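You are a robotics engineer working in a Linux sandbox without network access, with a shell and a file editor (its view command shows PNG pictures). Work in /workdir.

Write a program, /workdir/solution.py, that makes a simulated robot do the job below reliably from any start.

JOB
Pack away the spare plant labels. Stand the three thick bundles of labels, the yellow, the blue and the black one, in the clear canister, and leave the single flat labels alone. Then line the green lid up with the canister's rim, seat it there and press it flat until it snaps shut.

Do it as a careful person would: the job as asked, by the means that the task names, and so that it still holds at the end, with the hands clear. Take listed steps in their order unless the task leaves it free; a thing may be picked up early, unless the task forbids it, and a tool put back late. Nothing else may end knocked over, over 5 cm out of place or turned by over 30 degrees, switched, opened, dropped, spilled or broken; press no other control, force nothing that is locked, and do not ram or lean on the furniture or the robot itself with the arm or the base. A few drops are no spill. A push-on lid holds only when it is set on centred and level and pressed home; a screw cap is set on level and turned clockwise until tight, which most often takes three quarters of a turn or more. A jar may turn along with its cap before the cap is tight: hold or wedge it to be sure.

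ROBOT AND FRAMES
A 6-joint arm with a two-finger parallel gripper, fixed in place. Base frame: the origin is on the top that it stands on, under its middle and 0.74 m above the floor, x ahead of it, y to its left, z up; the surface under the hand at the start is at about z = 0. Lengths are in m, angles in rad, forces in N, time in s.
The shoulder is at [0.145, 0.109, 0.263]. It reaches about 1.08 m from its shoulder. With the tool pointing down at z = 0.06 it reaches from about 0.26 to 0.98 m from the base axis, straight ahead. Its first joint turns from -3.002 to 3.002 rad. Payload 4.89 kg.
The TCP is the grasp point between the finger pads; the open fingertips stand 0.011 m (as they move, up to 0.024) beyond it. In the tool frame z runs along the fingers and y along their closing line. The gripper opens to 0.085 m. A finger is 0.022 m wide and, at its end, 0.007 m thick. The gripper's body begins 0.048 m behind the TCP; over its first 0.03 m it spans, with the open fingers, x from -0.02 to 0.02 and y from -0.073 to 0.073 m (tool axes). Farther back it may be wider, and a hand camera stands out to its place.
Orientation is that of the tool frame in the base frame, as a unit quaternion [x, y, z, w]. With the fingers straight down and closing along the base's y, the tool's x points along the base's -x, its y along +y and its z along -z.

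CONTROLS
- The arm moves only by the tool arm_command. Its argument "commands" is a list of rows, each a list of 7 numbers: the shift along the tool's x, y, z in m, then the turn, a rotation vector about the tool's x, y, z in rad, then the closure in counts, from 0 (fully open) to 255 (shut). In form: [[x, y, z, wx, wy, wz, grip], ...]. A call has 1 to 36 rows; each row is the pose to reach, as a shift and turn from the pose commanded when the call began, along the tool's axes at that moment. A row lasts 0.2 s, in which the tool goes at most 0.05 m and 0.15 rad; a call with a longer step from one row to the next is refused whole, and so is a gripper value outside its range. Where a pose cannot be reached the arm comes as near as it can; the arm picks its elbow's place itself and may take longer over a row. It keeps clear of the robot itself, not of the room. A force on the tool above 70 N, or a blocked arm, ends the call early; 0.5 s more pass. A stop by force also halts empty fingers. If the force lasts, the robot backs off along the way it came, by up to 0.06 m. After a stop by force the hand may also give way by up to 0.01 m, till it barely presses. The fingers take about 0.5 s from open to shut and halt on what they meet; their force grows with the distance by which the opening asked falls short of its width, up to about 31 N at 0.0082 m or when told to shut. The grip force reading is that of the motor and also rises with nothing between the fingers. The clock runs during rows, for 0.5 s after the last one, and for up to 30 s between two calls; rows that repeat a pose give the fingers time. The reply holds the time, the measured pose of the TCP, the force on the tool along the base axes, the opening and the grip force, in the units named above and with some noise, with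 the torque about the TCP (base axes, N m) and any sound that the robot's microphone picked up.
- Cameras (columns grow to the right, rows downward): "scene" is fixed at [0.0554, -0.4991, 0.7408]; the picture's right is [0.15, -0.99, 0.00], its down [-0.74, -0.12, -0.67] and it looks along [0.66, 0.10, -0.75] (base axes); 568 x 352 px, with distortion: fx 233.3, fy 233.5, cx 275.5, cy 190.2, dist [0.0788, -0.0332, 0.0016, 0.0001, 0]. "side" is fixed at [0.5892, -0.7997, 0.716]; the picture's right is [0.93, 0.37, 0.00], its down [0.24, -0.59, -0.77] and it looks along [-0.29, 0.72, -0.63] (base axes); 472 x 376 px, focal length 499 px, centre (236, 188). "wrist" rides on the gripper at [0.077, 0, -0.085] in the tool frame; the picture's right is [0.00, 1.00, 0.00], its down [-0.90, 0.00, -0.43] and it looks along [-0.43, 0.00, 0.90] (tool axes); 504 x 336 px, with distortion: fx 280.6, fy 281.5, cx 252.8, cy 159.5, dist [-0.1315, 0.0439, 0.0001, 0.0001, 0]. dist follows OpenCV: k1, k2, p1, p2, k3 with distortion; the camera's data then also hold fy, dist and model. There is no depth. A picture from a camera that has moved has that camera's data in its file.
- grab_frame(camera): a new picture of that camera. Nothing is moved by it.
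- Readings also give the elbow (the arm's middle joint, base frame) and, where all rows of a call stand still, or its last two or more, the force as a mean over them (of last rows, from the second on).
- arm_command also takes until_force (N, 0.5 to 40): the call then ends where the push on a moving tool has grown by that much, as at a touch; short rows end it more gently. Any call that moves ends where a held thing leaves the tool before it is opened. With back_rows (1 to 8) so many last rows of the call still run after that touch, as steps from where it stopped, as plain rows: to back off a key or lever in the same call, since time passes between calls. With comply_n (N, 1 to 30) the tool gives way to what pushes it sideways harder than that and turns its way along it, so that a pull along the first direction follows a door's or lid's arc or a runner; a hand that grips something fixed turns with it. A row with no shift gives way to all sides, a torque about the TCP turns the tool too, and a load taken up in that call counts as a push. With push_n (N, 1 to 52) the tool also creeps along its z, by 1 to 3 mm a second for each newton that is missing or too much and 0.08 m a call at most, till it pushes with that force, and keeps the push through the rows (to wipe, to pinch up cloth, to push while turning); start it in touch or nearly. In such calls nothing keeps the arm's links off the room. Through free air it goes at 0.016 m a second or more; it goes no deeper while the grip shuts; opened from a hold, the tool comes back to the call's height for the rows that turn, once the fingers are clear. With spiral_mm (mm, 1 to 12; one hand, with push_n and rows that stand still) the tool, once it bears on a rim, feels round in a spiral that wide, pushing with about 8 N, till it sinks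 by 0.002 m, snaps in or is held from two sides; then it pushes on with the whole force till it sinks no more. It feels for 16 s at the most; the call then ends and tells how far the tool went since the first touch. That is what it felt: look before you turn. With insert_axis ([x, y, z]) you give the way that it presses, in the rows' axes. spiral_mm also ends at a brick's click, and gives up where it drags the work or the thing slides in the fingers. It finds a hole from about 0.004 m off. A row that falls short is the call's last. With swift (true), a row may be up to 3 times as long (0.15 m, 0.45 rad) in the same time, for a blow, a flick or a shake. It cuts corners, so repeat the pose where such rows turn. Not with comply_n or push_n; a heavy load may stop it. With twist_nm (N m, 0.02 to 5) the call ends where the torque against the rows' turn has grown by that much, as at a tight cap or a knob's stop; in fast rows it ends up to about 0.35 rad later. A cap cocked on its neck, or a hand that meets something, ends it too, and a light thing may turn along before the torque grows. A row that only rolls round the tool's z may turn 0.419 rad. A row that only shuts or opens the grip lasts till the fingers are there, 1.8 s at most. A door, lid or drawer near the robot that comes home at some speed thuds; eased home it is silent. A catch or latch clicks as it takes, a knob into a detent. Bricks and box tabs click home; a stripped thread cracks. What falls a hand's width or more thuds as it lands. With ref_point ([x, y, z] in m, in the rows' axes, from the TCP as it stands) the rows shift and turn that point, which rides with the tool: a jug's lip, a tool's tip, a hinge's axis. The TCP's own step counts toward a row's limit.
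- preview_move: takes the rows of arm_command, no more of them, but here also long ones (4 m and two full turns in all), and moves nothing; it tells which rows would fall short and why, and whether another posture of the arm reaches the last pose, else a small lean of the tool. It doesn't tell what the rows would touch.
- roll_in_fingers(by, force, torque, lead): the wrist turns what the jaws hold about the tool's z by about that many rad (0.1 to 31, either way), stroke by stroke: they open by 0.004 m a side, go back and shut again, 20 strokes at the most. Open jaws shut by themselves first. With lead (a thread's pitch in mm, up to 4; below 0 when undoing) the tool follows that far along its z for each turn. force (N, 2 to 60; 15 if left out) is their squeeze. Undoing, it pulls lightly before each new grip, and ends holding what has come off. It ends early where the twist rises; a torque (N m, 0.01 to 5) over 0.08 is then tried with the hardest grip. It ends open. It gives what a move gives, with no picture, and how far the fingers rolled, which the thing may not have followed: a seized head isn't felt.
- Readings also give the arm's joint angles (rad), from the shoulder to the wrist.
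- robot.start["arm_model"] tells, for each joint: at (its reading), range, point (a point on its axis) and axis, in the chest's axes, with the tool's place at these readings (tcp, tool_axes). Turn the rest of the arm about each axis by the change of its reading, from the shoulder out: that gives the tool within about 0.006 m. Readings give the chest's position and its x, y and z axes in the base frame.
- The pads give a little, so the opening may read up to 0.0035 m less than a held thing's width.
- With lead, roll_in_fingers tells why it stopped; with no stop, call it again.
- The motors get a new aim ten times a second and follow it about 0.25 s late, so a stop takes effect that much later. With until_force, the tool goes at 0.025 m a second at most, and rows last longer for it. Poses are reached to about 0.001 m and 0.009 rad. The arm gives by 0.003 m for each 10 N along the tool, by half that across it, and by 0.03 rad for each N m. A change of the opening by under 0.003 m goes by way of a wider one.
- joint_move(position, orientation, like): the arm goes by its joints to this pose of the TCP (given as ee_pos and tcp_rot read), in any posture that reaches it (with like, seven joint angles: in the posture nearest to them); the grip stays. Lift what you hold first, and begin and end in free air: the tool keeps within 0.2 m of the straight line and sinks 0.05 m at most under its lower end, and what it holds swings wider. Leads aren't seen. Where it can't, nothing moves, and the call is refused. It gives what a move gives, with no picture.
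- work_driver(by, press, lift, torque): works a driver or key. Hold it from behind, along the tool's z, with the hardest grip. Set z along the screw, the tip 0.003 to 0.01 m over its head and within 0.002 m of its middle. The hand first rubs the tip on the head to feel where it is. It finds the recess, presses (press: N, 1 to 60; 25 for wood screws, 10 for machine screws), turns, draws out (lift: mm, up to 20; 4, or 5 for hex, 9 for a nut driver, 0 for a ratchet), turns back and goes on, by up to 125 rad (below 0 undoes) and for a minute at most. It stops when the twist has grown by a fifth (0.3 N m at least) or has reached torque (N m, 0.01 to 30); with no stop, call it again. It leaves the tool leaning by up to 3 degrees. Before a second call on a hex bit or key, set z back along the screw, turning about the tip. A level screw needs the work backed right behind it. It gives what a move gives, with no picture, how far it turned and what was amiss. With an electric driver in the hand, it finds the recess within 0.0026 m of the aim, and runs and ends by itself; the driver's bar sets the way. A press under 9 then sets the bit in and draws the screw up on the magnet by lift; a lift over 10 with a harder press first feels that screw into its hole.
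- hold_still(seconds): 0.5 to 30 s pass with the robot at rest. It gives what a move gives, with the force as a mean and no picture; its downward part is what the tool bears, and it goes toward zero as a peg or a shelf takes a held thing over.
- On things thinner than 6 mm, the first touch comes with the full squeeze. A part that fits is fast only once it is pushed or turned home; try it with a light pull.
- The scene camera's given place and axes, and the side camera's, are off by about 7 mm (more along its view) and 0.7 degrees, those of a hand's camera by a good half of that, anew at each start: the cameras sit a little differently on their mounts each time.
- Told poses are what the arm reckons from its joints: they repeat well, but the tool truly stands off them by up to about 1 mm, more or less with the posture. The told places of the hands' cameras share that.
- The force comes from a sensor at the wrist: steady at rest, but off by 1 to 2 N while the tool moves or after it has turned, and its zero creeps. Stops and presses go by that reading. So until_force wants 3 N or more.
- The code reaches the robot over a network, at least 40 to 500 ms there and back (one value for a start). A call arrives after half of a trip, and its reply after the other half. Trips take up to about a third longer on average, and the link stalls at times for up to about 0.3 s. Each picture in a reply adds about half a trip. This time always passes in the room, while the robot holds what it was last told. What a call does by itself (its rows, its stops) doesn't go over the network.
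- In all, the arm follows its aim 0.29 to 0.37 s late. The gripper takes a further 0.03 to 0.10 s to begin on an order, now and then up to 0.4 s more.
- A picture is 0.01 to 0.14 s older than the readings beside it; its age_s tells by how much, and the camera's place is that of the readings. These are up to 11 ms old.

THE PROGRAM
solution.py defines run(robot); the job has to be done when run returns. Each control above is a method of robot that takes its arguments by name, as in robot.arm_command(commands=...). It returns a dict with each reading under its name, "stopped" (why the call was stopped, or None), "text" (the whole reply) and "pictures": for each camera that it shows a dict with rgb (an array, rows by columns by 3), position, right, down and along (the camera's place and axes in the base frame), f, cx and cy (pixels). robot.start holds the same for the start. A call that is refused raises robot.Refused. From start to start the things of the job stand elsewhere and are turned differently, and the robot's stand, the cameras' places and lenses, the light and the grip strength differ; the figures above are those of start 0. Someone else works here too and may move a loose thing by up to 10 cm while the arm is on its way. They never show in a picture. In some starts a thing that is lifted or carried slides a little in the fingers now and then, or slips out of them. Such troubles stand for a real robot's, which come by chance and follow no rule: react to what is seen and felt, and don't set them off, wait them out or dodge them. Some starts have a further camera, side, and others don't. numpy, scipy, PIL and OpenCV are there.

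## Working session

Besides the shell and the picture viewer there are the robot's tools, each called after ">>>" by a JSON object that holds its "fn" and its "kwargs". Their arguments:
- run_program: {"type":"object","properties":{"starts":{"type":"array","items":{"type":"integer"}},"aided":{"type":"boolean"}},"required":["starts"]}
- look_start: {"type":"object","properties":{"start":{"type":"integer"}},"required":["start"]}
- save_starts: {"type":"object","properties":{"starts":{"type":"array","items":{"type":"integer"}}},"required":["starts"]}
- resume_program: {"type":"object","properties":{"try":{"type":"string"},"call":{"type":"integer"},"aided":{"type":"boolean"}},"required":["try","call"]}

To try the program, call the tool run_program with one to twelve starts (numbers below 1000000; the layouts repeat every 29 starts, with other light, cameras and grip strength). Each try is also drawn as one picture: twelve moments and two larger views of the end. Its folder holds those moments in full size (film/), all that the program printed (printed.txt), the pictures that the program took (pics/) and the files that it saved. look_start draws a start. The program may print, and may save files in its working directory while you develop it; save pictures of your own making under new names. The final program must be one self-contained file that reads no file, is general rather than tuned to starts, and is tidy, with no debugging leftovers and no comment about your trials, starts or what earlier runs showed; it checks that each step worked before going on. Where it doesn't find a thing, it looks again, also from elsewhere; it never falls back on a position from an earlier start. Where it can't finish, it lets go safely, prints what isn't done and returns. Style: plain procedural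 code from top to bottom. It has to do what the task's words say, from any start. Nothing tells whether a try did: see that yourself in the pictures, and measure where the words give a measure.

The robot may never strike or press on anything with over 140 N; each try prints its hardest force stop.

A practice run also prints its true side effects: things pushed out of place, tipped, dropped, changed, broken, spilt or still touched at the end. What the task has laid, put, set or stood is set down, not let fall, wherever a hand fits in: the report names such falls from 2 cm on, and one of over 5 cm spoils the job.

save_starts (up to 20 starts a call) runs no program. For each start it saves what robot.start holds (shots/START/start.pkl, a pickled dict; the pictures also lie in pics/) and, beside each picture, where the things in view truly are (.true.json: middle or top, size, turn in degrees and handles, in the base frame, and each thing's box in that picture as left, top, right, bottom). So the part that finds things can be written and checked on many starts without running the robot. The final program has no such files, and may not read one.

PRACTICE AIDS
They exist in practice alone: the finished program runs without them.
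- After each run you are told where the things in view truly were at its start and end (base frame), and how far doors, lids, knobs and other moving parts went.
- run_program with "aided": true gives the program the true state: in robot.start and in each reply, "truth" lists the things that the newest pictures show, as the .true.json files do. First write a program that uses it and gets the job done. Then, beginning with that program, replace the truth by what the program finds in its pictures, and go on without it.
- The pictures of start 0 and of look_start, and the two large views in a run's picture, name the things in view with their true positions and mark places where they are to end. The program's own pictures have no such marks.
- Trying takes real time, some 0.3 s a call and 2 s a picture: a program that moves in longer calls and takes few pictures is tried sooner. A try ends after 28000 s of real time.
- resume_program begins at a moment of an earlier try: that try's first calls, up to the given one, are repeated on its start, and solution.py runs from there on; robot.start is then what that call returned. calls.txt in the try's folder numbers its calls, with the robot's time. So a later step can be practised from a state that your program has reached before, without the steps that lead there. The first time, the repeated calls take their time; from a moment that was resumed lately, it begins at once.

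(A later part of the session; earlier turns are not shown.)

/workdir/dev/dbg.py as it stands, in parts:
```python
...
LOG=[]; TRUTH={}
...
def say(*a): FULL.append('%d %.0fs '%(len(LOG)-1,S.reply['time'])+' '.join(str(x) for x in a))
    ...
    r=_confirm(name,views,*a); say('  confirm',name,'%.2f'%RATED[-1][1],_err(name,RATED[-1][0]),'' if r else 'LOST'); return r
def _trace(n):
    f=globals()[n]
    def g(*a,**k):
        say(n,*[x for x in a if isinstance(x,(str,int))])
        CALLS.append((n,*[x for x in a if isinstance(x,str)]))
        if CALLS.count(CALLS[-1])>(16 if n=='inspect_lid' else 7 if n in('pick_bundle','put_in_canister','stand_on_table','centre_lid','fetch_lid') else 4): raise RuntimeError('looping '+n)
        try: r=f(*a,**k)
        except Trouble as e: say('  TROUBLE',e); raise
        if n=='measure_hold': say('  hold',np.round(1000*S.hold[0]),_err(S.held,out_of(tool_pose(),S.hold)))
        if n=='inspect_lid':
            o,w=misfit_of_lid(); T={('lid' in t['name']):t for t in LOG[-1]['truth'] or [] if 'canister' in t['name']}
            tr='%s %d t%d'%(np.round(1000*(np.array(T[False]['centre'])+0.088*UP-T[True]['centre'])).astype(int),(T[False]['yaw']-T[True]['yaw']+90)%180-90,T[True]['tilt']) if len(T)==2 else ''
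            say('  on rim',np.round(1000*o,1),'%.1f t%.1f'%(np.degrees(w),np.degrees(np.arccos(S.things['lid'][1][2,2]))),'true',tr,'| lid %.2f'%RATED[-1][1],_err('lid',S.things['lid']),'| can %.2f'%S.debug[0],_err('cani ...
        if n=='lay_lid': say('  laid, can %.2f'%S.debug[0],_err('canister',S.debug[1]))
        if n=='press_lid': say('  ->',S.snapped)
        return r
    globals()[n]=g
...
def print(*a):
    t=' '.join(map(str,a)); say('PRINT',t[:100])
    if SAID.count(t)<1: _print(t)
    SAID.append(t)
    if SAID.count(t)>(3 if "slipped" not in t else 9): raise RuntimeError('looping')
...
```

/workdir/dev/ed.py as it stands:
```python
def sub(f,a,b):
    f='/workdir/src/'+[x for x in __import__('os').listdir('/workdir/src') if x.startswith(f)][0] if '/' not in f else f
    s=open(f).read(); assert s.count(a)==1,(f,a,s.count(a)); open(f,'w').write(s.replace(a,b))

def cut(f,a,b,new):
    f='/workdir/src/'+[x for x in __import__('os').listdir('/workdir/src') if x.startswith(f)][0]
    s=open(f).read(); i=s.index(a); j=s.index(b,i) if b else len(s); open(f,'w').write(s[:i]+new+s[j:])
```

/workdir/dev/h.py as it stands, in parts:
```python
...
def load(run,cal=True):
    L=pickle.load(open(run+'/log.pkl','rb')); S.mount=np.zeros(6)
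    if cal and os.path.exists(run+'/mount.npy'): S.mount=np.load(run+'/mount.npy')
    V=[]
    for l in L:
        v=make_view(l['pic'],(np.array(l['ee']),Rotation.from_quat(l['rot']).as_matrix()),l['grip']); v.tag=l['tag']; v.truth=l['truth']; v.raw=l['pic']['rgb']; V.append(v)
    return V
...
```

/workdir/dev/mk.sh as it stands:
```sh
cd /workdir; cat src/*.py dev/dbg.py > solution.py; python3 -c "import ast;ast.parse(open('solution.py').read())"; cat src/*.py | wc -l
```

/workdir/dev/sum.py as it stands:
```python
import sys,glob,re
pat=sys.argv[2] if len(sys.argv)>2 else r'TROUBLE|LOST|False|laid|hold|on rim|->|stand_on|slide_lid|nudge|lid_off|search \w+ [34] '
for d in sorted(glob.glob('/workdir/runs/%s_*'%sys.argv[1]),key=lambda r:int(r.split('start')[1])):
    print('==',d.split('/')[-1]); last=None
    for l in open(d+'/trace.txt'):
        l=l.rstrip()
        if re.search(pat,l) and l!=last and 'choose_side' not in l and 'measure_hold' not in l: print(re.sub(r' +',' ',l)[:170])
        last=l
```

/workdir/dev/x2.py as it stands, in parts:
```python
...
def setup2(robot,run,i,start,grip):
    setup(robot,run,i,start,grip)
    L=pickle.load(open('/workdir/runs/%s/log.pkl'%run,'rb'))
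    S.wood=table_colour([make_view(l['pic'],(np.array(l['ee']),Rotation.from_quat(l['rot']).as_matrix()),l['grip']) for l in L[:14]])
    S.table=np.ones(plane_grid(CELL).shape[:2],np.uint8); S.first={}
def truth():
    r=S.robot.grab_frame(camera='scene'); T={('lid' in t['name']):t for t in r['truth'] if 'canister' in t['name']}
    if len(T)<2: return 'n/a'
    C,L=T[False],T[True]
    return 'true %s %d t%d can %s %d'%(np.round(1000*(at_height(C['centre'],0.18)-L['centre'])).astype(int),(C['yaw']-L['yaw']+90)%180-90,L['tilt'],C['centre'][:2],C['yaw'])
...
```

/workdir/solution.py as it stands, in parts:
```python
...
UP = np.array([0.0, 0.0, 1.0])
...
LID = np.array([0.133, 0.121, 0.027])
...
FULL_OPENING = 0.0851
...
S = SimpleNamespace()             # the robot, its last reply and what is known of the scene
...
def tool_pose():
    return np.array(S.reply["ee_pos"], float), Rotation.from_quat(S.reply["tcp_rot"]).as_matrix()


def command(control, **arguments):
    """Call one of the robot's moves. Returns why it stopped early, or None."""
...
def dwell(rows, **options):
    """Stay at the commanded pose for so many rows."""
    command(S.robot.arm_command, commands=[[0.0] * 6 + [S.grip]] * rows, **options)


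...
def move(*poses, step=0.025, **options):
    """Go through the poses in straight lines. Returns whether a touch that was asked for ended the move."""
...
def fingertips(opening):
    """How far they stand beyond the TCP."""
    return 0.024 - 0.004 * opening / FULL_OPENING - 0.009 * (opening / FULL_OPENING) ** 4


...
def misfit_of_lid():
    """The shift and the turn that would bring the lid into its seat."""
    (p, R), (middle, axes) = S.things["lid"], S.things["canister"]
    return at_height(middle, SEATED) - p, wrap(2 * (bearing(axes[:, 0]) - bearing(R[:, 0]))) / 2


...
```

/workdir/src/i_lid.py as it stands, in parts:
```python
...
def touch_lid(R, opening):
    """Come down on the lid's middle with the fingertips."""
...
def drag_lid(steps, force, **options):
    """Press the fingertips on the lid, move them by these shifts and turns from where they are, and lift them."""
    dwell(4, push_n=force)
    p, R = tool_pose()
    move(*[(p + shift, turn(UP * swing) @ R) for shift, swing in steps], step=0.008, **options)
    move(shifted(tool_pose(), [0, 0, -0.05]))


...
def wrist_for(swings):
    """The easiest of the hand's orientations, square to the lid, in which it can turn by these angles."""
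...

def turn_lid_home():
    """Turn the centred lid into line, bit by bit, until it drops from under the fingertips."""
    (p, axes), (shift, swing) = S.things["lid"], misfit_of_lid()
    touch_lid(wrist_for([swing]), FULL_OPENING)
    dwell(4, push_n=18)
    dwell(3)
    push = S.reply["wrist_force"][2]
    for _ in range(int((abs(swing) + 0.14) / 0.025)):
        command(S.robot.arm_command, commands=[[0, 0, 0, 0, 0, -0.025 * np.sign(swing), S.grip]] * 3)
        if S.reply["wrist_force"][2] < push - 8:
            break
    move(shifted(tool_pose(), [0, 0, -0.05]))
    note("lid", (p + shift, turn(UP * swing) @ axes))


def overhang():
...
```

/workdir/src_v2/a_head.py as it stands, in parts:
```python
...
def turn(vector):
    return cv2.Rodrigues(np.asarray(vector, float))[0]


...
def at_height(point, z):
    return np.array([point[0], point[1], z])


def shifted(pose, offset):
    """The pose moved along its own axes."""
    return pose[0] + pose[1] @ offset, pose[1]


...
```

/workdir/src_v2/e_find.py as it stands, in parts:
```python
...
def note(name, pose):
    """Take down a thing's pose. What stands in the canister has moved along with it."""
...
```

>>> {"fn": "run_program", "kwargs": {"starts": [9,11,12,13,14,17,21,0], "aided": true}}

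```text
start 9: the program ran to its end; ended at 476 s after 258 calls; force stops 0; side effects: none; picture: runs/074_start9/film.png
truly, at the start (base frame, m): bundle of plant labels middle [0.48, -0.387, 0.069], turned 40.0 degrees; label canister middle [0.244, -0.499, 0.092], turned 24.0 degrees; bundle of plant labels middle [0.269, -0.372, 0.069], turned -138.0 degrees; bundle of plant labels middle [0.465, -0.015, 0.069], turned -146.0 degrees; garden marker middle [0.487, -0.567, 0.009], turned 131.0 degrees; marker cap middle [0.528, -0.532, 0.01], turned 131.0 degrees; plant label middle [0.392, -0.272, 0.001], turned 133.0 degrees; wooden dibber middle [0.56, -0.373, 0.007], turned -141.0 degrees; plant label middle [0.413, -0.246, 0.001], turned 140.0 degrees
truly, at the end (base frame, m): bundle of plant labels middle [0.255, -0.526, 0.073], turned -64.0 degrees; label canister middle [0.244, -0.499, 0.092], turned 27.0 degrees; bundle of plant labels middle [0.231, -0.476, 0.073], turned -63.0 degrees; bundle of plant labels middle [0.245, -0.502, 0.073], turned 116.0 degrees; canister lid middle [0.244, -0.499, 0.179], turned 25.0 degrees; soil block middle [0.115, -0.618, 0.026], turned 131.0 degrees; soil block middle [0.154, -0.663, 0.026], turned 130.0 degrees; seed packet middle [0.129, -0.395, 0.001], turned -49.0 degrees; soil block middle [0.189, -0.703, 0.026], turned 132.0 degrees; soil block middle [0.078, -0.649, 0.026], turned 131.0 degrees; soil block middle [0.117, -0.694, 0.026], turned 132.0 degrees; soil block middle [0.225, -0.744, 0.026], turned 131.0 degrees; soil block middle [0.153, -0.735, 0.026], turned 131.0 degrees; garden marker middle [0.487, -0.567, 0.009], turned 131.0 degrees; soil block middle [0.04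, -0.679, 0.026], turned 131.0 degrees
truly, parts that move: soil blocker plunger slides from 0 (shut) to 53 (open) mm: -0 at the start, -0 to -0 on the way, -0 at the end
Done: the three bundles stand in the canister, and its lid has snapped shut.

start 11: the program ran to its end; ended at 422 s after 256 calls; force stops 0; side effects: none; picture: runs/074_start11/film.png
truly, at the start (base frame, m): bundle of plant labels middle [0.745, -0.127, 0.069], turned 1.0 degrees; label canister middle [0.367, -0.491, 0.092], turned 44.0 degrees; bundle of plant labels middle [0.347, -0.374, 0.069], turned 133.0 degrees; bundle of plant labels middle [0.557, -0.226, 0.069], turned -93.0 degrees; canister lid middle [0.594, -0.042, 0.014], turned 135.0 degrees
truly, at the end (base frame, m): bundle of plant labels middle [0.389, -0.513, 0.073], turned -43.0 degrees; label canister middle [0.367, -0.492, 0.092], turned 46.0 degrees; bundle of plant labels middle [0.346, -0.472, 0.073], turned 136.0 degrees; bundle of plant labels middle [0.367, -0.494, 0.073], turned -44.0 degrees; canister lid middle [0.367, -0.492, 0.179], turned -134.0 degrees; garden marker middle [0.487, -0.567, 0.009], turned 131.0 degrees; marker cap middle [0.528, -0.532, 0.01], turned 131.0 degrees; seed packet middle [0.441, -0.715, 0.02], turned 140.0 degrees; plant label middle [0.392, -0.272, 0.001], turned 133.0 degrees; wooden dibber middle [0.56, -0.373, 0.007], turned -141.0 degrees; soil block middle [0.154, -0.663, 0.026], turned 130.0 degrees; soil block middle [0.189, -0.703, 0.026], turned 132.0 degrees
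truly, parts that move: plant mister trigger turns from 0 (shut) to 20 (open) degrees: -0 at the start, -0 to -0 on the way, -0 at the end
Done: the three bundles stand in the canister, and its lid has snapped shut.

start 12: the program ran to its end; ended at 523 s after 308 calls; force stops 0; side effects: none; picture: runs/074_start12/film.png
truly, at the start (base frame, m): bundle of plant labels middle [0.613, -0.141, 0.069], turned 144.0 degrees; label canister middle [0.609, -0.252, 0.092], turned -154.0 degrees; bundle of plant labels middle [0.3, -0.176, 0.069], turned 154.0 degrees; bundle of plant labels middle [0.348, -0.093, 0.069], turned -41.0 degrees; plant mister trigger middle [0.829, 0.235, 0.18], turned to -0.0 degrees (shut 0.0, open 20.0)
truly, at the end (base frame, m): bundle of plant labels middle [0.624, -0.279, 0.073], turned 114.0 degrees; label canister middle [0.611, -0.251, 0.092], turned -156.0 degrees; bundle of plant labels middle [0.6, -0.226, 0.073], turned 115.0 degrees; bundle of plant labels middle [0.611, -0.253, 0.073], turned -66.0 degrees; canister lid middle [0.611, -0.251, 0.179], turned -155.0 degrees; garden marker middle [0.745, -0.257, 0.009], turned 176.0 degrees; marker cap middle [0.749, -0.203, 0.01], turned 176.0 degrees; wooden dibber middle [0.66, -0.067, 0.007], turned -96.0 degrees; plant label middle [0.47, -0.115, 0.001], turned 178.0 degrees; plant label middle [0.466, -0.082, 0.001], turned -175.0 degrees; seed packet middle [0.817, -0.394, 0.02], turned -175.0 degrees
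truly, parts that move: plant mister trigger turns from 0 (shut) to 20 (open) degrees: -0 at the start, -0 to -0 on the way, -0 at the end; soil blocker plunger slides from 0 (shut) to 53 (open) mm: -0 at the start, -0 to -0 on the way, -0 at the end
Done: the three bundles stand in the canister, and its lid has snapped shut.

start 13: the program ran to its end; ended at 567 s after 333 calls; force stops 0; side effects: none; picture: runs/074_start13/film.png
truly, at the start (base frame, m): bundle of plant labels middle [0.55, -0.344, 0.069], turned 91.0 degrees; label canister middle [0.279, -0.41, 0.092], turned 39.0 degrees; bundle of plant labels middle [0.154, -0.273, 0.069], turned 29.0 degrees; bundle of plant labels middle [0.405, -0.136, 0.069], turned 64.0 degrees; canister lid middle [0.523, -0.113, 0.014], turned 135.0 degrees
truly, at the end (base frame, m): bundle of plant labels middle [0.299, -0.434, 0.073], turned 129.0 degrees; label canister middle [0.28, -0.411, 0.092], turned 38.0 degrees; bundle of plant labels middle [0.149, -0.538, 0.069], turned 45.0 degrees; bundle of plant labels middle [0.282, -0.412, 0.073], turned 129.0 degrees; soil block middle [0.044, -0.688, 0.026], turned 131.0 degrees; soil block middle [0.084, -0.734, 0.026], turned 130.0 degrees; soil block middle [0.007, -0.72, 0.026], turned 131.0 degrees; seed packet middle [0.058, -0.465, 0.001], turned -48.0 degrees; soil block middle [0.047, -0.765, 0.026], turned 132.0 degrees; soil block middle [0.119, -0.774, 0.026], turned 132.0 degrees; seed tray middle [-0.054, -0.709, 0.032], turned 131.0 degrees; soil block middle [0.082, -0.806, 0.026], turned 131.0 degrees
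truly, parts that move: plant mister trigger turns from 0 (shut) to 20 (open) degrees: -0 at the start, -0 to -0 on the way, -0 at the end; seed packet flap turns from 0 (shut) to 180 (open) degrees: 0 at the start, 0 to 0 on the way, 0 at the end
the blue bundle slipped out
the black bundle slipped out
the black bundle is not where it was
                                                     ^^^^^^^^^^^^^^^^^^^^^^^^^^^^^^^^
RuntimeError: looping pick_bundle

start 14: the program ran to its end; ended at 537 s after 327 calls; force stops 0; side effects: none; picture: runs/074_start14/film.png
truly, at the start (base frame, m): bundle of plant labels middle [0.683, -0.294, 0.069], turned 90.0 degrees; label canister middle [0.369, -0.547, 0.092], turned -126.0 degrees; bundle of plant labels middle [0.197, -0.501, 0.069], turned 167.0 degrees; bundle of plant labels middle [0.291, -0.236, 0.069], turned 175.0 degrees; canister lid middle [0.523, -0.113, 0.014], turned 135.0 degrees; plant label middle [0.383, -0.264, 0.001], turned 138.0 degrees
truly, at the end (base frame, m): bundle of plant labels middle [0.391, -0.567, 0.073], turned 142.0 degrees; label canister middle [0.369, -0.548, 0.092], turned -127.0 degrees; bundle of plant labels middle [0.346, -0.531, 0.073], turned 143.0 degrees; bundle of plant labels middle [0.368, -0.548, 0.073], turned 143.0 degrees; canister lid middle [0.37, -0.548, 0.18], turned -128.0 degrees; marker cap middle [0.457, -0.603, 0.01], turned 131.0 degrees; garden marker middle [0.416, -0.638, 0.009], turned 131.0 degrees; wooden dibber middle [0.49, -0.443, 0.007], turned -141.0 degrees; plant label middle [0.322, -0.343, 0.001], turned 133.0 degrees; seed packet middle [0.37, -0.786, 0.02], turned 140.0 degrees; plant label middle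 [0.342, -0.317, 0.001], turned 140.0 degrees
truly, parts that move: plant mister trigger turns from 0 (shut) to 20 (open) degrees: -0 at the start, -0 to -0 on the way, -0 at the end
the black bundle slipped out
Done: the three bundles stand in the canister, and its lid has snapped shut.

start 17: the program ran to its end; ended at 639 s after 356 calls; force stops 0; side effects: none; picture: runs/074_start17/film.png
truly, at the start (base frame, m): bundle of plant labels middle [0.684, -0.256, 0.069], turned -134.0 degrees; label canister middle [0.42, -0.431, 0.092], turned -157.0 degrees; bundle of plant labels middle [0.286, -0.251, 0.069], turned 59.0 degrees; bundle of plant labels middle [0.334, -0.069, 0.069], turned 126.0 degrees; plant label middle [0.454, -0.194, 0.001], turned 138.0 degrees; plant mister trigger middle [0.894, -0.278, 0.18], turned to -0.0 degrees (shut 0.0, open 20.0); plant label middle [0.433, -0.22, 0.001], turned 133.0 degrees; canister lid middle [0.594, -0.042, 0.014], turned 135.0 degrees; plant label middle [0.413, -0.246, 0.001], turned 140.0 degrees; wooden dibber middle [0.56, -0.373, 0.007], turned -141.0 degrees; plant label middle [0.392, -0.272, 0.001], turned 133.0 degrees
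truly, at the end (base frame, m): bundle of plant labels middle [0.431, -0.459, 0.073], turned 111.0 degrees; label canister middle [0.421, -0.432, 0.092], turned -159.0 degrees; bundle of plant labels middle [0.41, -0.405, 0.073], turned -69.0 degrees; bundle of plant labels middle [0.421, -0.432, 0.073], turned 111.0 degrees; canister lid middle [0.421, -0.432, 0.179], turned 21.0 degrees; marker cap middle [0.528, -0.532, 0.01], turned 131.0 degrees; garden marker middle [0.487, -0.567, 0.009], turned 131.0 degrees; wooden dibber middle [0.56, -0.373, 0.007], turned -141.0 degrees; plant label middle [0.392, -0.272, 0.001], turned 133.0 degrees; plant label middle [0.413, -0.246, 0.001], turned 140.0 degrees; plant label middle [0.433, -0.22, 0.001], turned 133.0 degrees; plant label middle [0.454, -0.194, 0.001], turned 138.0 degrees
truly, parts that move: plant mister trigger turns from 0 (shut) to 20 (open) degrees: -0 at the start, -0 to -0 on the way, -0 at the end; soil blocker plunger slides from 0 (shut) to 53 (open) mm: -0 at the start, -0 to -0 on the way, -0 at the end
the black bundle slipped out
Done: the three bundles stand in the canister, and its lid has snapped shut.

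start 21: the program ran to its end; ended at 430 s after 253 calls; force stops 0; side effects: none; picture: runs/074_start21/film.png
truly, at the start (base frame, m): bundle of plant labels middle [0.674, -0.158, 0.069], turned 70.0 degrees; label canister middle [0.318, -0.393, 0.092], turned -155.0 degrees; bundle of plant labels middle [0.204, -0.235, 0.069], turned -120.0 degrees; bundle of plant labels middle [0.38, -0.086, 0.069], turned 141.0 degrees
truly, at the end (base frame, m): bundle of plant labels middle [0.33, -0.42, 0.073], turned -63.0 degrees; label canister middle [0.318, -0.394, 0.092], turned -153.0 degrees; bundle of plant labels middle [0.304, -0.37, 0.073], turned -62.0 degrees; bundle of plant labels middle [0.319, -0.395, 0.073], turned 117.0 degrees; canister lid middle [0.318, -0.394, 0.179], turned 27.0 degrees; plant label middle [0.392, -0.272, 0.001], turned 133.0 degrees; plant label middle [0.413, -0.246, 0.001], turned 140.0 degrees; seed packet middle [0.129, -0.395, 0.001], turned -49.0 degrees; plant label middle [0.433, -0.22, 0.001], turned 133.0 degrees; garden marker middle [0.487, -0.567, 0.009], turned 131.0 degrees; marker cap middle [0.528, -0.532, 0.01], turned 131.0 degrees; plant label middle [0.454, -0.194, 0.001], turned 138.0 degrees
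truly, parts that move: soil blocker plunger slides from 0 (shut) to 53 (open) mm: -0 at the start, -0 to -0 on the way, -0 at the end
Done: the three bundles stand in the canister, and its lid has snapped shut.

start 0: the program ran to its end; ended at 535 s after 275 calls; force stops 0; side effects: none; picture: runs/074_start0/film.png
truly, at the start (base frame, m): bundle of plant labels middle [0.588, -0.18, 0.069], turned -57.0 degrees; label canister middle [0.363, -0.44, 0.092], turned 174.0 degrees; bundle of plant labels middle [0.224, -0.248, 0.069], turned 169.0 degrees; bundle of plant labels middle [0.479, -0.091, 0.069], turned 156.0 degrees
truly, at the end (base frame, m): bundle of plant labels middle [0.365, -0.411, 0.073], turned -94.0 degrees; label canister middle [0.363, -0.441, 0.092], turned 176.0 degrees; bundle of plant labels middle [0.362, -0.468, 0.073], turned -93.0 degrees; bundle of plant labels middle [0.364, -0.44, 0.073], turned 86.0 degrees; canister lid middle [0.363, -0.441, 0.179], turned -4.0 degrees; garden marker middle [0.487, -0.567, 0.009], turned 131.0 degrees; marker cap middle [0.528, -0.532, 0.01], turned 131.0 degrees; plant label middle [0.392, -0.272, 0.001], turned 133.0 degrees; plant label middle [0.413, -0.246, 0.001], turned 140.0 degrees; wooden dibber middle [0.56, -0.373, 0.007], turned -141.0 degrees; plant label middle [0.433, -0.22, 0.001], turned 133.0 degrees; seed packet middle [0.129, -0.395, 0.001], turned -49.0 degrees
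Done: the three bundles stand in the canister, and its lid has snapped shut.
```

```bash
cd /workdir && python3 dev/sum.py 074 'TROUBLE|on rim|nudge|lid_off' | cut -c1-110; echo; cut -c1-130 runs/074_start13/trace.txt | sed -n '8,90p'
```

```text
== 074_start0
36 361s on rim [ -1.5 7.1 -17.6] 40.2 t1.1 true [ -2 7 -18] 40 t0 | lid 0.85 e[0 0 0] y0.2 t1/0 | can 0.73 e[1
40 407s on rim [ 0.7 1.9 -17.7] 14.8 t1.4 true [ 0 2 -18] 14 t0 | lid 0.83 e[0 0 0] y0.0 t1/0 | can 0.79 e[0 0
44 468s on rim [-0.1 3.7 -6.1] 0.9 t6.9 true [ 0 4 -7] 1 t10 | lid 0.81 e[ 1 1 -1] y0.1 t6/10 | can 0.83 e[0 1
44 468s nudge_lid
48 511s on rim [-0.3 0. -0.1] -0.2 t1.4 true [0 0 0] 0 t0 | lid 0.82 e[1 0 0] y0.4 t1/0 | can 0.83 e[0 0 0] y0
== 074_start9
36 349s on rim [ 2.4 11.8 -17.6] 62.5 t1.0 true [ 2 11 -18] 63 t0 | lid 0.79 e[ 0 -1 0] y0.6 t1/0 | can 0.78 e
40 394s on rim [ 0.6 0.7 -17.3] 15.3 t1.1 true [ 0 0 -18] 16 t0 | lid 0.77 e[-1 -1 -1] y0.0 t1/0 | can 0.84 e[
44 454s on rim [0.1 0.1 0.2] 1.0 t1.0 true [0 0 0] 2 t0 | lid 0.80 e[-1 -1 0] y0.6 t0/0 | can 0.85 e[-1 -1 0] 
== 074_start11
36 315s on rim [ 9.2 -7.7 -16.9] 32.5 t0.9 true [ 9 -8 -18] 32 t0 | lid 0.81 e[ 0 0 -1] y-0.4 t0/0 | can 0.75 
40 353s on rim [ 1.3 0.7 -16.9] 13.8 t1.2 true [ 1 0 -18] 13 t0 | lid 0.82 e[ 0 0 -1] y0.1 t1/0 | can 0.85 e[0
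44 402s on rim [-0.2 -0.1 1.1] -0.0 t1.3 true [0 0 0] 0 t0 | lid 0.85 e[ 0 0 -1] y0.2 t1/0 | can 0.84 e[0 0 0]
== 074_start12
41 368s on rim [ 11.8 -0.7 -17.3] -27.1 t0.6 true [ 12 0 -18] -28 t0 | lid 0.79 e[ 1 0 -1] y0.2 t0/0 | can 0.7
45 405s on rim [ -0.1 0.7 -17. ] -13.0 t1.3 true [ 0 1 -18] -14 t0 | lid 0.80 e[ 1 0 -1] y-0.3 t1/0 | can 0.82
49 462s on rim [ 5.4 2.4 -5.8] 1.3 t7.3 true [ 5 3 -7] 1 t9 | lid 0.76 e[ 1 0 -1] y0.3 t7/9 | can 0.82 e[1 0 0
49 462s nudge_lid
53 502s on rim [-0.2 -0.2 0.1] -0.1 t2.3 true [-1 0 0] -1 t0 | lid 0.78 e[0 0 0] y-0.2 t2/0 | can 0.83 e[1 0 0
== 074_start13
22 163s TROUBLE the blue bundle slipped out
36 295s TROUBLE the black bundle slipped out
41 331s TROUBLE the black bundle slipped out
46 363s TROUBLE the black bundle is not where it was
51 397s TROUBLE the black bundle is not where it was
61 494s TROUBLE the black bundle slipped out
== 074_start14
31 233s TROUBLE the black bundle slipped out
46 391s on rim [ 7.3 -4.9 -16.2] -40.9 t1.0 true [ 8 -5 -18] -43 t0 | lid 0.82 e[-2 1 -2] y-1.1 t0/0 | can 0.7
50 428s on rim [ 0.8 1.2 -16.1] -15.4 t1.3 true [ 1 1 -18] -15 t0 | lid 0.81 e[-2 0 -2] y-0.2 t1/0 | can 0.84 
54 479s on rim [ 1.4 2.2 -5.2] -0.4 t6.7 true [ 2 3 -7] 1 t9 | lid 0.82 e[-1 1 -2] y0.2 t6/9 | can 0.83 e[-2 0
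54 479s nudge_lid
58 516s on rim [-0.2 -0.4 1. ] -1.0 t0.5 true [-1 0 0] 1 t0 | lid 0.82 e[-3 0 -1] y0.9 t0/0 | can 0.83 e[-2 0 
== 074_start17
26 208s TROUBLE the black bundle slipped out
31 249s TROUBLE the black bundle slipped out
51 473s on rim [ -2.1 10.9 -17.5] -41.2 t0.8 true [ -2 11 -18] -41 t0 | lid 0.84 e[-1 0 -1] y0.1 t0/0 | can 0.
55 515s on rim [ 0.1 1.7 -17.2] -13.6 t0.7 true [ 0 1 -18] -13 t0 | lid 0.84 e[-1 0 -1] y0.2 t0/0 | can 0.83 e
59 576s on rim [ 6.5 2. -5.7] 2.1 t7.3 true [ 6 3 -7] 1 t9 | lid 0.81 e[-1 0 -1] y-0.8 t7/9 | can 0.84 e[-1 -1
59 576s nudge_lid
63 617s on rim [-0.1 -0.1 0.2] 0.3 t1.4 true [0 0 0] 0 t0 | lid 0.83 e[-2 0 0] y-0.3 t1/0 | can 0.82 e[-2 0 0]
== 074_start21
36 321s on rim [ -3.9 10.4 -15.9] 37.9 t0.5 true [ -4 11 -18] 37 t0 | lid 0.82 e[-1 1 -2] y-0.1 t0/0 | can 0.7
40 360s on rim [ -0.2 0.6 -15.9] 13.4 t0.4 true [ 0 1 -18] 13 t0 | lid 0.82 e[ 0 1 -2] y-0.7 t0/0 | can 0.86 e
44 409s on rim [0.5 0.2 2. ] 0.1 t0.4 true [0 0 0] 0 t0 | lid 0.86 e[-1 1 -2] y-0.1 t0/0 | can 0.89 e[-1 2 0] 

16 87s   search black 17 True 0.79/0.45 [ 0.154 -0.272  0.069] e[0 1 0] y1.5 t0/0
16 87s pick_bundle yellow
17 111s   confirm yellow 0.84 e[-1  1  0] y1.1 t0/0 
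18 114s   confirm yellow 0.71 e[-1  1  0] y-0.2 t0/0 
18 118s put_in_canister
19 125s   confirm canister 0.55 e[-1  1  0] y0.7 t0/0 
20 143s   confirm canister 0.58 e[ 0 -1  0] y0.2 t0/0 
20 143s   confirm yellow 0.85 e[0 1 0] y-0.3 t0/0 
20 143s pick_bundle blue
21 152s   confirm blue 0.84 e[-1  0  0] y0.1 t0/0 
22 156s   confirm blue 0.80 e[-1  0  0] y0.2 t0/0 
22 159s put_in_canister
22 163s   TROUBLE the blue bundle slipped out
22 163s PRINT the blue bundle slipped out
25 177s   confirm lid 0.85 e[-1  1 -1] y0.0 t0/0 
25 177s   search blue 3 True 0.79/0.44 [ 0.463 -0.208  0.015] e[-2  2 -1] y0.3 t89/90
25 177s pick_bundle blue
26 188s   confirm blue 0.81 e[-1  1 -1] y0.2 t89/90 
27 191s   confirm blue 0.77 e[-1  1 -1] y0.1 t89/90 
27 195s stand_on_table
30 236s   confirm lid 0.85  
30 236s   confirm canister 0.67 e[-1  1  0] y0.4 t0/0 
30 236s   confirm yellow 0.85 e[0 2 0] y-0.2 t0/0 
30 236s   search blue 3 True 0.87/0.00 [ 0.484 -0.268  0.069] e[0 2 0] y-0.1 t0/0
30 236s pick_bundle blue
31 244s   confirm blue 0.80 e[0 1 0] y-0.2 t0/0 
32 247s   confirm blue 0.80 e[0 2 0] y0.0 t0/0 
32 251s put_in_canister
33 257s   confirm canister 0.60 e[0 1 0] y0.4 t0/0 
34 275s   confirm canister 0.57 e[-1 -1  0] y0.5 t0/0 
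34 275s   confirm yellow 0.80 e[0 1 0] y-0.1 t0/0 
34 275s   confirm blue 0.80 e[0 0 0] y0.5 t0/0 
34 275s pick_bundle black
35 284s   confirm black 0.85 e[0 1 0] y0.4 t0/0 
36 288s   confirm black 0.82 e[0 0 0] y0.2 t0/0 
36 291s put_in_canister
36 295s   TROUBLE the black bundle slipped out
36 295s PRINT the black bundle slipped out
39 309s   confirm canister 0.70 e[0 1 0] y0.1 t0/0 
39 309s   confirm yellow 0.82 e[0 2 0] y-0.4 t0/0 
39 309s   confirm blue 0.85 e[-1  1  0] y-0.5 t0/0 
39 309s   search black 3 True 0.76/0.31 [ 0.233 -0.273  0.012] e[ 0  2 -1] y-56.7 t89/90
39 309s pick_bundle black
40 319s   confirm black 0.77 e[ 0  1 -1] y-56.8 t89/90 
41 322s   confirm black 0.79 e[-1  1 -1] y-56.6 t89/90 
41 326s stand_on_table
41 331s   TROUBLE the black bundle slipped out
41 331s PRINT the black bundle slipped out
44 352s   confirm lid 0.85  
44 352s   confirm canister 0.68 e[-1  1  0] y0.3 t0/0 
44 352s   confirm yellow 0.87 e[0 2 0] y0.4 t0/0 
44 352s   confirm blue 0.86 e[0 1 0] y0.1 t0/0 
44 352s   search black 3 True 0.75/0.00 [ 0.282 -0.287  0.012] e[ 0  1 -1] y-70.7 t89/89
44 352s pick_bundle black
45 360s   confirm black 0.70 e[-1  1 -1] y-71.0 t89/89 
46 363s   confirm black 0.01 e[60 11 -1] y-74.0 t89/90 LOST
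46 363s   TROUBLE the black bundle is not where it was
46 363s PRINT the black bundle is not where it was
49 386s   confirm canister 0.67 e[-1  1  0] y0.4 t0/0 
49 386s   confirm yellow 0.86 e[0 2 0] y-0.2 t0/0 
49 386s   confirm blue 0.84 e[0 1 0] y-0.1 t0/0 
49 386s   search black 3 True 0.86/0.33 [ 0.217 -0.294  0.011] e[ 0  1 -2] y-79.0 t89/90
49 386s pick_bundle black
50 394s   confirm black 0.78 e[ 0  1 -2] y-78.8 t89/90 
51 397s   confirm black 0.47 e[-1  1 -2] y-79.0 t89/90 LOST
51 397s   TROUBLE the black bundle is not where it was
51 397s PRINT the black bundle is not where it was
54 419s   confirm canister 0.71 e[0 1 0] y0.5 t0/0 
54 419s   confirm yellow 0.81 e[0 2 0] y-0.4 t0/0 
54 419s   confirm blue 0.85 e[-1  1  0] y-0.5 t0/0 
54 419s   search black 3 True 0.82/0.00 [ 0.217 -0.294  0.011] e[ 0  1 -2] y-86.7 t89/90
54 419s pick_bundle black
55 431s   confirm black 0.75 e[ 1  0 -2] y-86.1 t89/90 
56 434s   confirm black 0.67 e[-1  0 -2] y-87.2 t89/90 
56 437s stand_on_table
59 473s   confirm canister 0.65 e[-1  1  0] y0.3 t0/0 
59 473s   confirm yellow 0.83 e[-1  1  0] y-0.2 t0/0 
59 473s   confirm blue 0.88 e[-1  0  0] y-0.2 t0/0 
59 473s   search black 3 True 0.76/0.39 [ 0.176 -0.516  0.011] e[-1  1 -2] y56.8 t89/90
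59 473s pick_bundle black
60 482s   confirm black 0.74 e[-1  2 -2] y57.2 t89/90 
61 486s   confirm black 0.73 e[-1  2 -2] y57.1 t89/90 
61 489s stand_on_table
```

View /workdir/runs/074_start13/film.png

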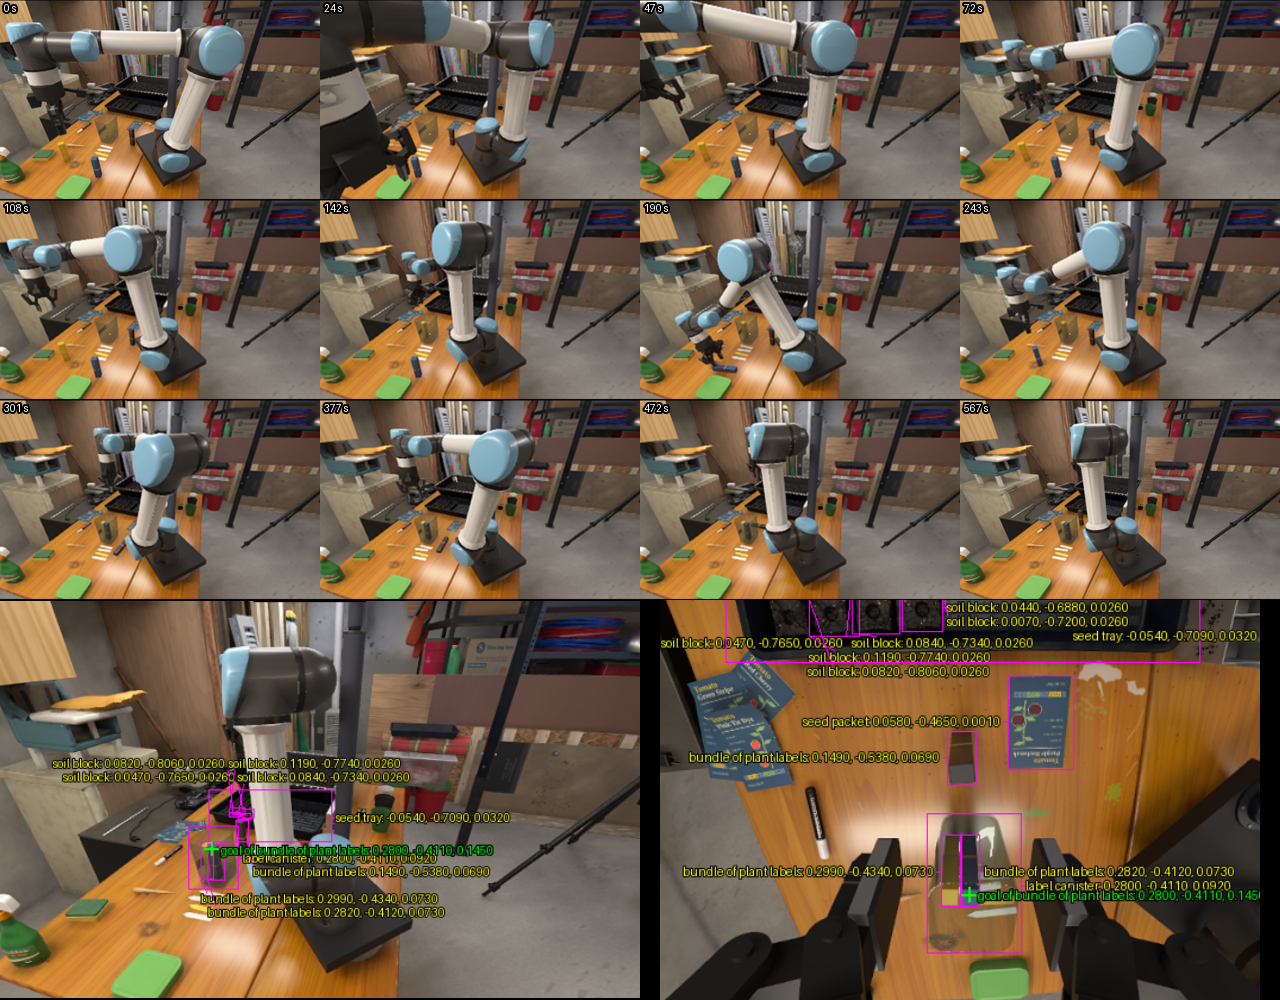

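```bash
cd /workdir && python3 - <<'E'
import pickle,re
for s,i in ((12,46),(17,56),(14,51),(0,41)):
    L=pickle.load(open('runs/074_start%d/log.pkl'%s,'rb')); t=L[i]['time']
    c=[l.split() for l in open('runs/074_start%d/calls.txt'%s) if re.match(r'\d+ ',l)]
    print(s,L[i]['tag'],t,[x[0]+':'+x[3] for x in c if abs(float(x[1])-t)<0.7])
exec(open('dev/ed.py').read())
sub('/workdir/dev/dbg.py',"7 if n in('pick_bundle','put_in_canister','stand_on_table','centre_lid','fetch_lid') else 4","18 if n in('pick_bundle','put_in_canister','stand_on_table') else 7 if n in('centre_lid','fetch_lid') else 4")
E
cat > dev/x3.py <<'E'
RUN,IDX,START,FORCE='074_start12',46,12,18
def run(robot):
    setup2(robot,RUN,IDX,START,0)
    (p, axes), (shift, swing), R = S.things["lid"], misfit_of_lid(), tool_pose()[1]; print(shift*1000,np.degrees(swing),100*R[:,1],100*axes[:,0])
    p = p + (LID[2] / 2 + fingertips(FULL_OPENING)) * UP
    move((p + 0.018 * UP, R)); move((p - 0.012 * UP, R), step=0.004, until_force=5)
    dwell(4,push_n=FORCE); dwell(3); f0=np.array(S.reply['wrist_force']); t0=np.array(S.reply['wrist_torque']); p0=tool_pose()[0]; print(f0,10*t0@R)
    for k in range(14):
        command(S.robot.arm_command, commands=[[0, 0, 0, 0, 0, -0.025 * np.sign(swing), S.grip]] * 3)
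        if k>3: print(k,truth()[4:].split('can')[0],'F',np.array(S.reply['wrist_force'])-f0,'T',10*(np.array(S.reply['wrist_torque'])-t0)@R,'p',1000*(tool_pose()[0]-p0))
E
cat src/*.py dev/x2.py dev/x3.py > solution.py
```

```text
12 hover_over_lid 414.1 ['237:arm_command', '238:grab_frame']
17 hover_over_lid 523.6 ['284:arm_command', '285:grab_frame']
14 hover_over_lid 437.0 ['260:arm_command', '261:grab_frame']
0 hover_over_lid 418.1 ['209:arm_command', '210:grab_frame']
```

>>> {"fn": "resume_program", "kwargs": {"try": "074_start12", "call": 238, "aided": true}}

```text
start 12: the program ran to its end; ended at 443 s after 28 calls; force stops 0; side effects: none; picture: runs/075_start12/film.png
truly, at the start (base frame, m): bundle of plant labels middle [0.613, -0.141, 0.069], turned 144.0 degrees; label canister middle [0.609, -0.252, 0.092], turned -154.0 degrees; bundle of plant labels middle [0.3, -0.176, 0.069], turned 154.0 degrees; bundle of plant labels middle [0.348, -0.093, 0.069], turned -41.0 degrees; plant mister trigger middle [0.829, 0.235, 0.18], turned to -0.0 degrees (shut 0.0, open 20.0)
truly, at the end (base frame, m): bundle of plant labels middle [0.623, -0.279, 0.073], turned 115.0 degrees; label canister middle [0.61, -0.252, 0.092], turned -155.0 degrees; bundle of plant labels middle [0.599, -0.227, 0.073], turned 115.0 degrees; bundle of plant labels middle [0.61, -0.253, 0.073], turned -66.0 degrees; canister lid middle [0.609, -0.252, 0.18], turned -156.0 degrees; garden marker middle [0.745, -0.257, 0.009], turned 176.0 degrees; marker cap middle [0.749, -0.203, 0.01], turned 176.0 degrees; wooden dibber middle [0.66, -0.067, 0.007], turned -96.0 degrees; plant label middle [0.47, -0.115, 0.001], turned 178.0 degrees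; plant label middle [0.466, -0.082, 0.001], turned -175.0 degrees; seed packet middle [0.817, -0.394, 0.02], turned -175.0 degrees; plant label middle [0.462, -0.049, 0.001], turned 178.0 degrees; seed packet middle [0.371, -0.388, 0.001], turned -4.0 degrees; plant label middle [0.458, -0.016, 0.001], turned -177.0 degrees; seed packet middle [0.806, -0.466, 0.003], turned 124.0 degrees; seed packet middle [0.84, -0.44, 0.005], turned -174.0 degrees
truly, parts that move: plant mister trigger turns from 0 (shut) to 20 (open) degrees: -0 at the start, -0 to -0 on the way, -0 at the end; soil blocker plunger slides from 0 (shut) to 53 (open) mm: -0 at the start, -0 to -0 on the way, -0 at the end
[ -0.1   0.7 -17. ] -13.028596972673466 [76.7 64.2  0. ] [76.9 63.9 -0.7]
[-1.1  2.2 17.8] [ 0.6  0.1 -0.1]
4  [  0   2 -17] -8 t0  F [ 1.  -3.1 -0.4] T [-0.6  1.8 -2.9] p [ 0.2 -0.3  0.1]
5  [  0   2 -17] -7 t0  F [ 1.3 -2.9 -0.5] T [ 0.1  1.6 -3.3] p [ 0.7 -0.5  0.1]
6  [  0   2 -17] -5 t0  F [ 1.  -3.4 -0.8] T [-0.8  1.7 -1.5] p [ 0.5 -0.4  0.1]
7  [  0   2 -17] -4 t0  F [ 1.  -3.3 -0.4] T [-0.4  2.2 -2.9] p [ 0.2 -0.3  0.1]
8  [  0   2 -17] -2 t0  F [ 1.3 -2.6 -0.7] T [ 0.2  1.8 -2.4] p [ 0.6 -0.5  0.1]
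9  [1 0 0] 1 t0  F [  1.4  -2.1 -18.1] T [-0.3 -0.1  0. ] p [-1.   0.5 -8.9]
10  [1 0 0] 1 t0  F [  1.9  -2.8 -17.8] T [-0.4  1.2  0. ] p [-0.9  0.4 -8.8]
11  [1 0 0] 1 t0  F [  1.5  -2.8 -18.6] T [-0.7  0.8  0. ] p [-0.9  0.5 -8.8]
12  [1 0 0] 1 t0  F [  1.3  -1.9 -17.9] T [-0.3 -0.3  0.1] p [-1.   0.5 -7.7]
13  [1 0 0] 1 t0  F [  1.2  -2.9 -18.2] T [-1.3  0.8  0.2] p [-1.   0.5 -7.7]
```

```bash
cd /workdir && python3 - <<'E'
exec(open('dev/ed.py').read())
sub('/workdir/dev/dbg.py',"def _trace(n):",'''def turn_lid_home():
    (p, axes), (shift, swing) = S.things["lid"], misfit_of_lid(); variant=int(abs(LOG[0]['pic']['f']*1000))%3
    touch_lid(wrist_for([swing]), FULL_OPENING); say('  on rim variant',variant,'fingers along','xy'[int(abs(tool_pose()[1][:,1]@axes[:,1])>0.7)])
    if variant==0:
        drag_lid([(at_height(shift,0),swing/2),(at_height(shift,0),swing+0.1*np.sign(swing))],18)
    elif variant==1:
        drag_lid([(at_height(shift,0),swing/2),(at_height(shift,0),swing+0.14*np.sign(swing))],11)
    else:
        dwell(4, push_n=11); dwell(3); push = S.reply["wrist_force"][2]
        for _ in range(int((abs(swing) + 0.2) / 0.025)):
            command(S.robot.arm_command, commands=[[0, 0, 0, 0, 0, -0.025 * np.sign(swing), S.grip]] * 3)
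            if S.reply["wrist_force"][2] < push - 6: break
        move(shifted(tool_pose(), [0, 0, -0.05]))
    note("lid", (p + shift, turn(UP * swing) @ axes))
def _trace(n):''')
E
sed -i "s/int(abs(LOG\[0\]\['pic'\]\['f'\]\*1000))%3/int(abs(LOG[0]['pic']['rgb'].sum()))%3/" dev/dbg.py; sh dev/mk.sh
```

```text
1454
```

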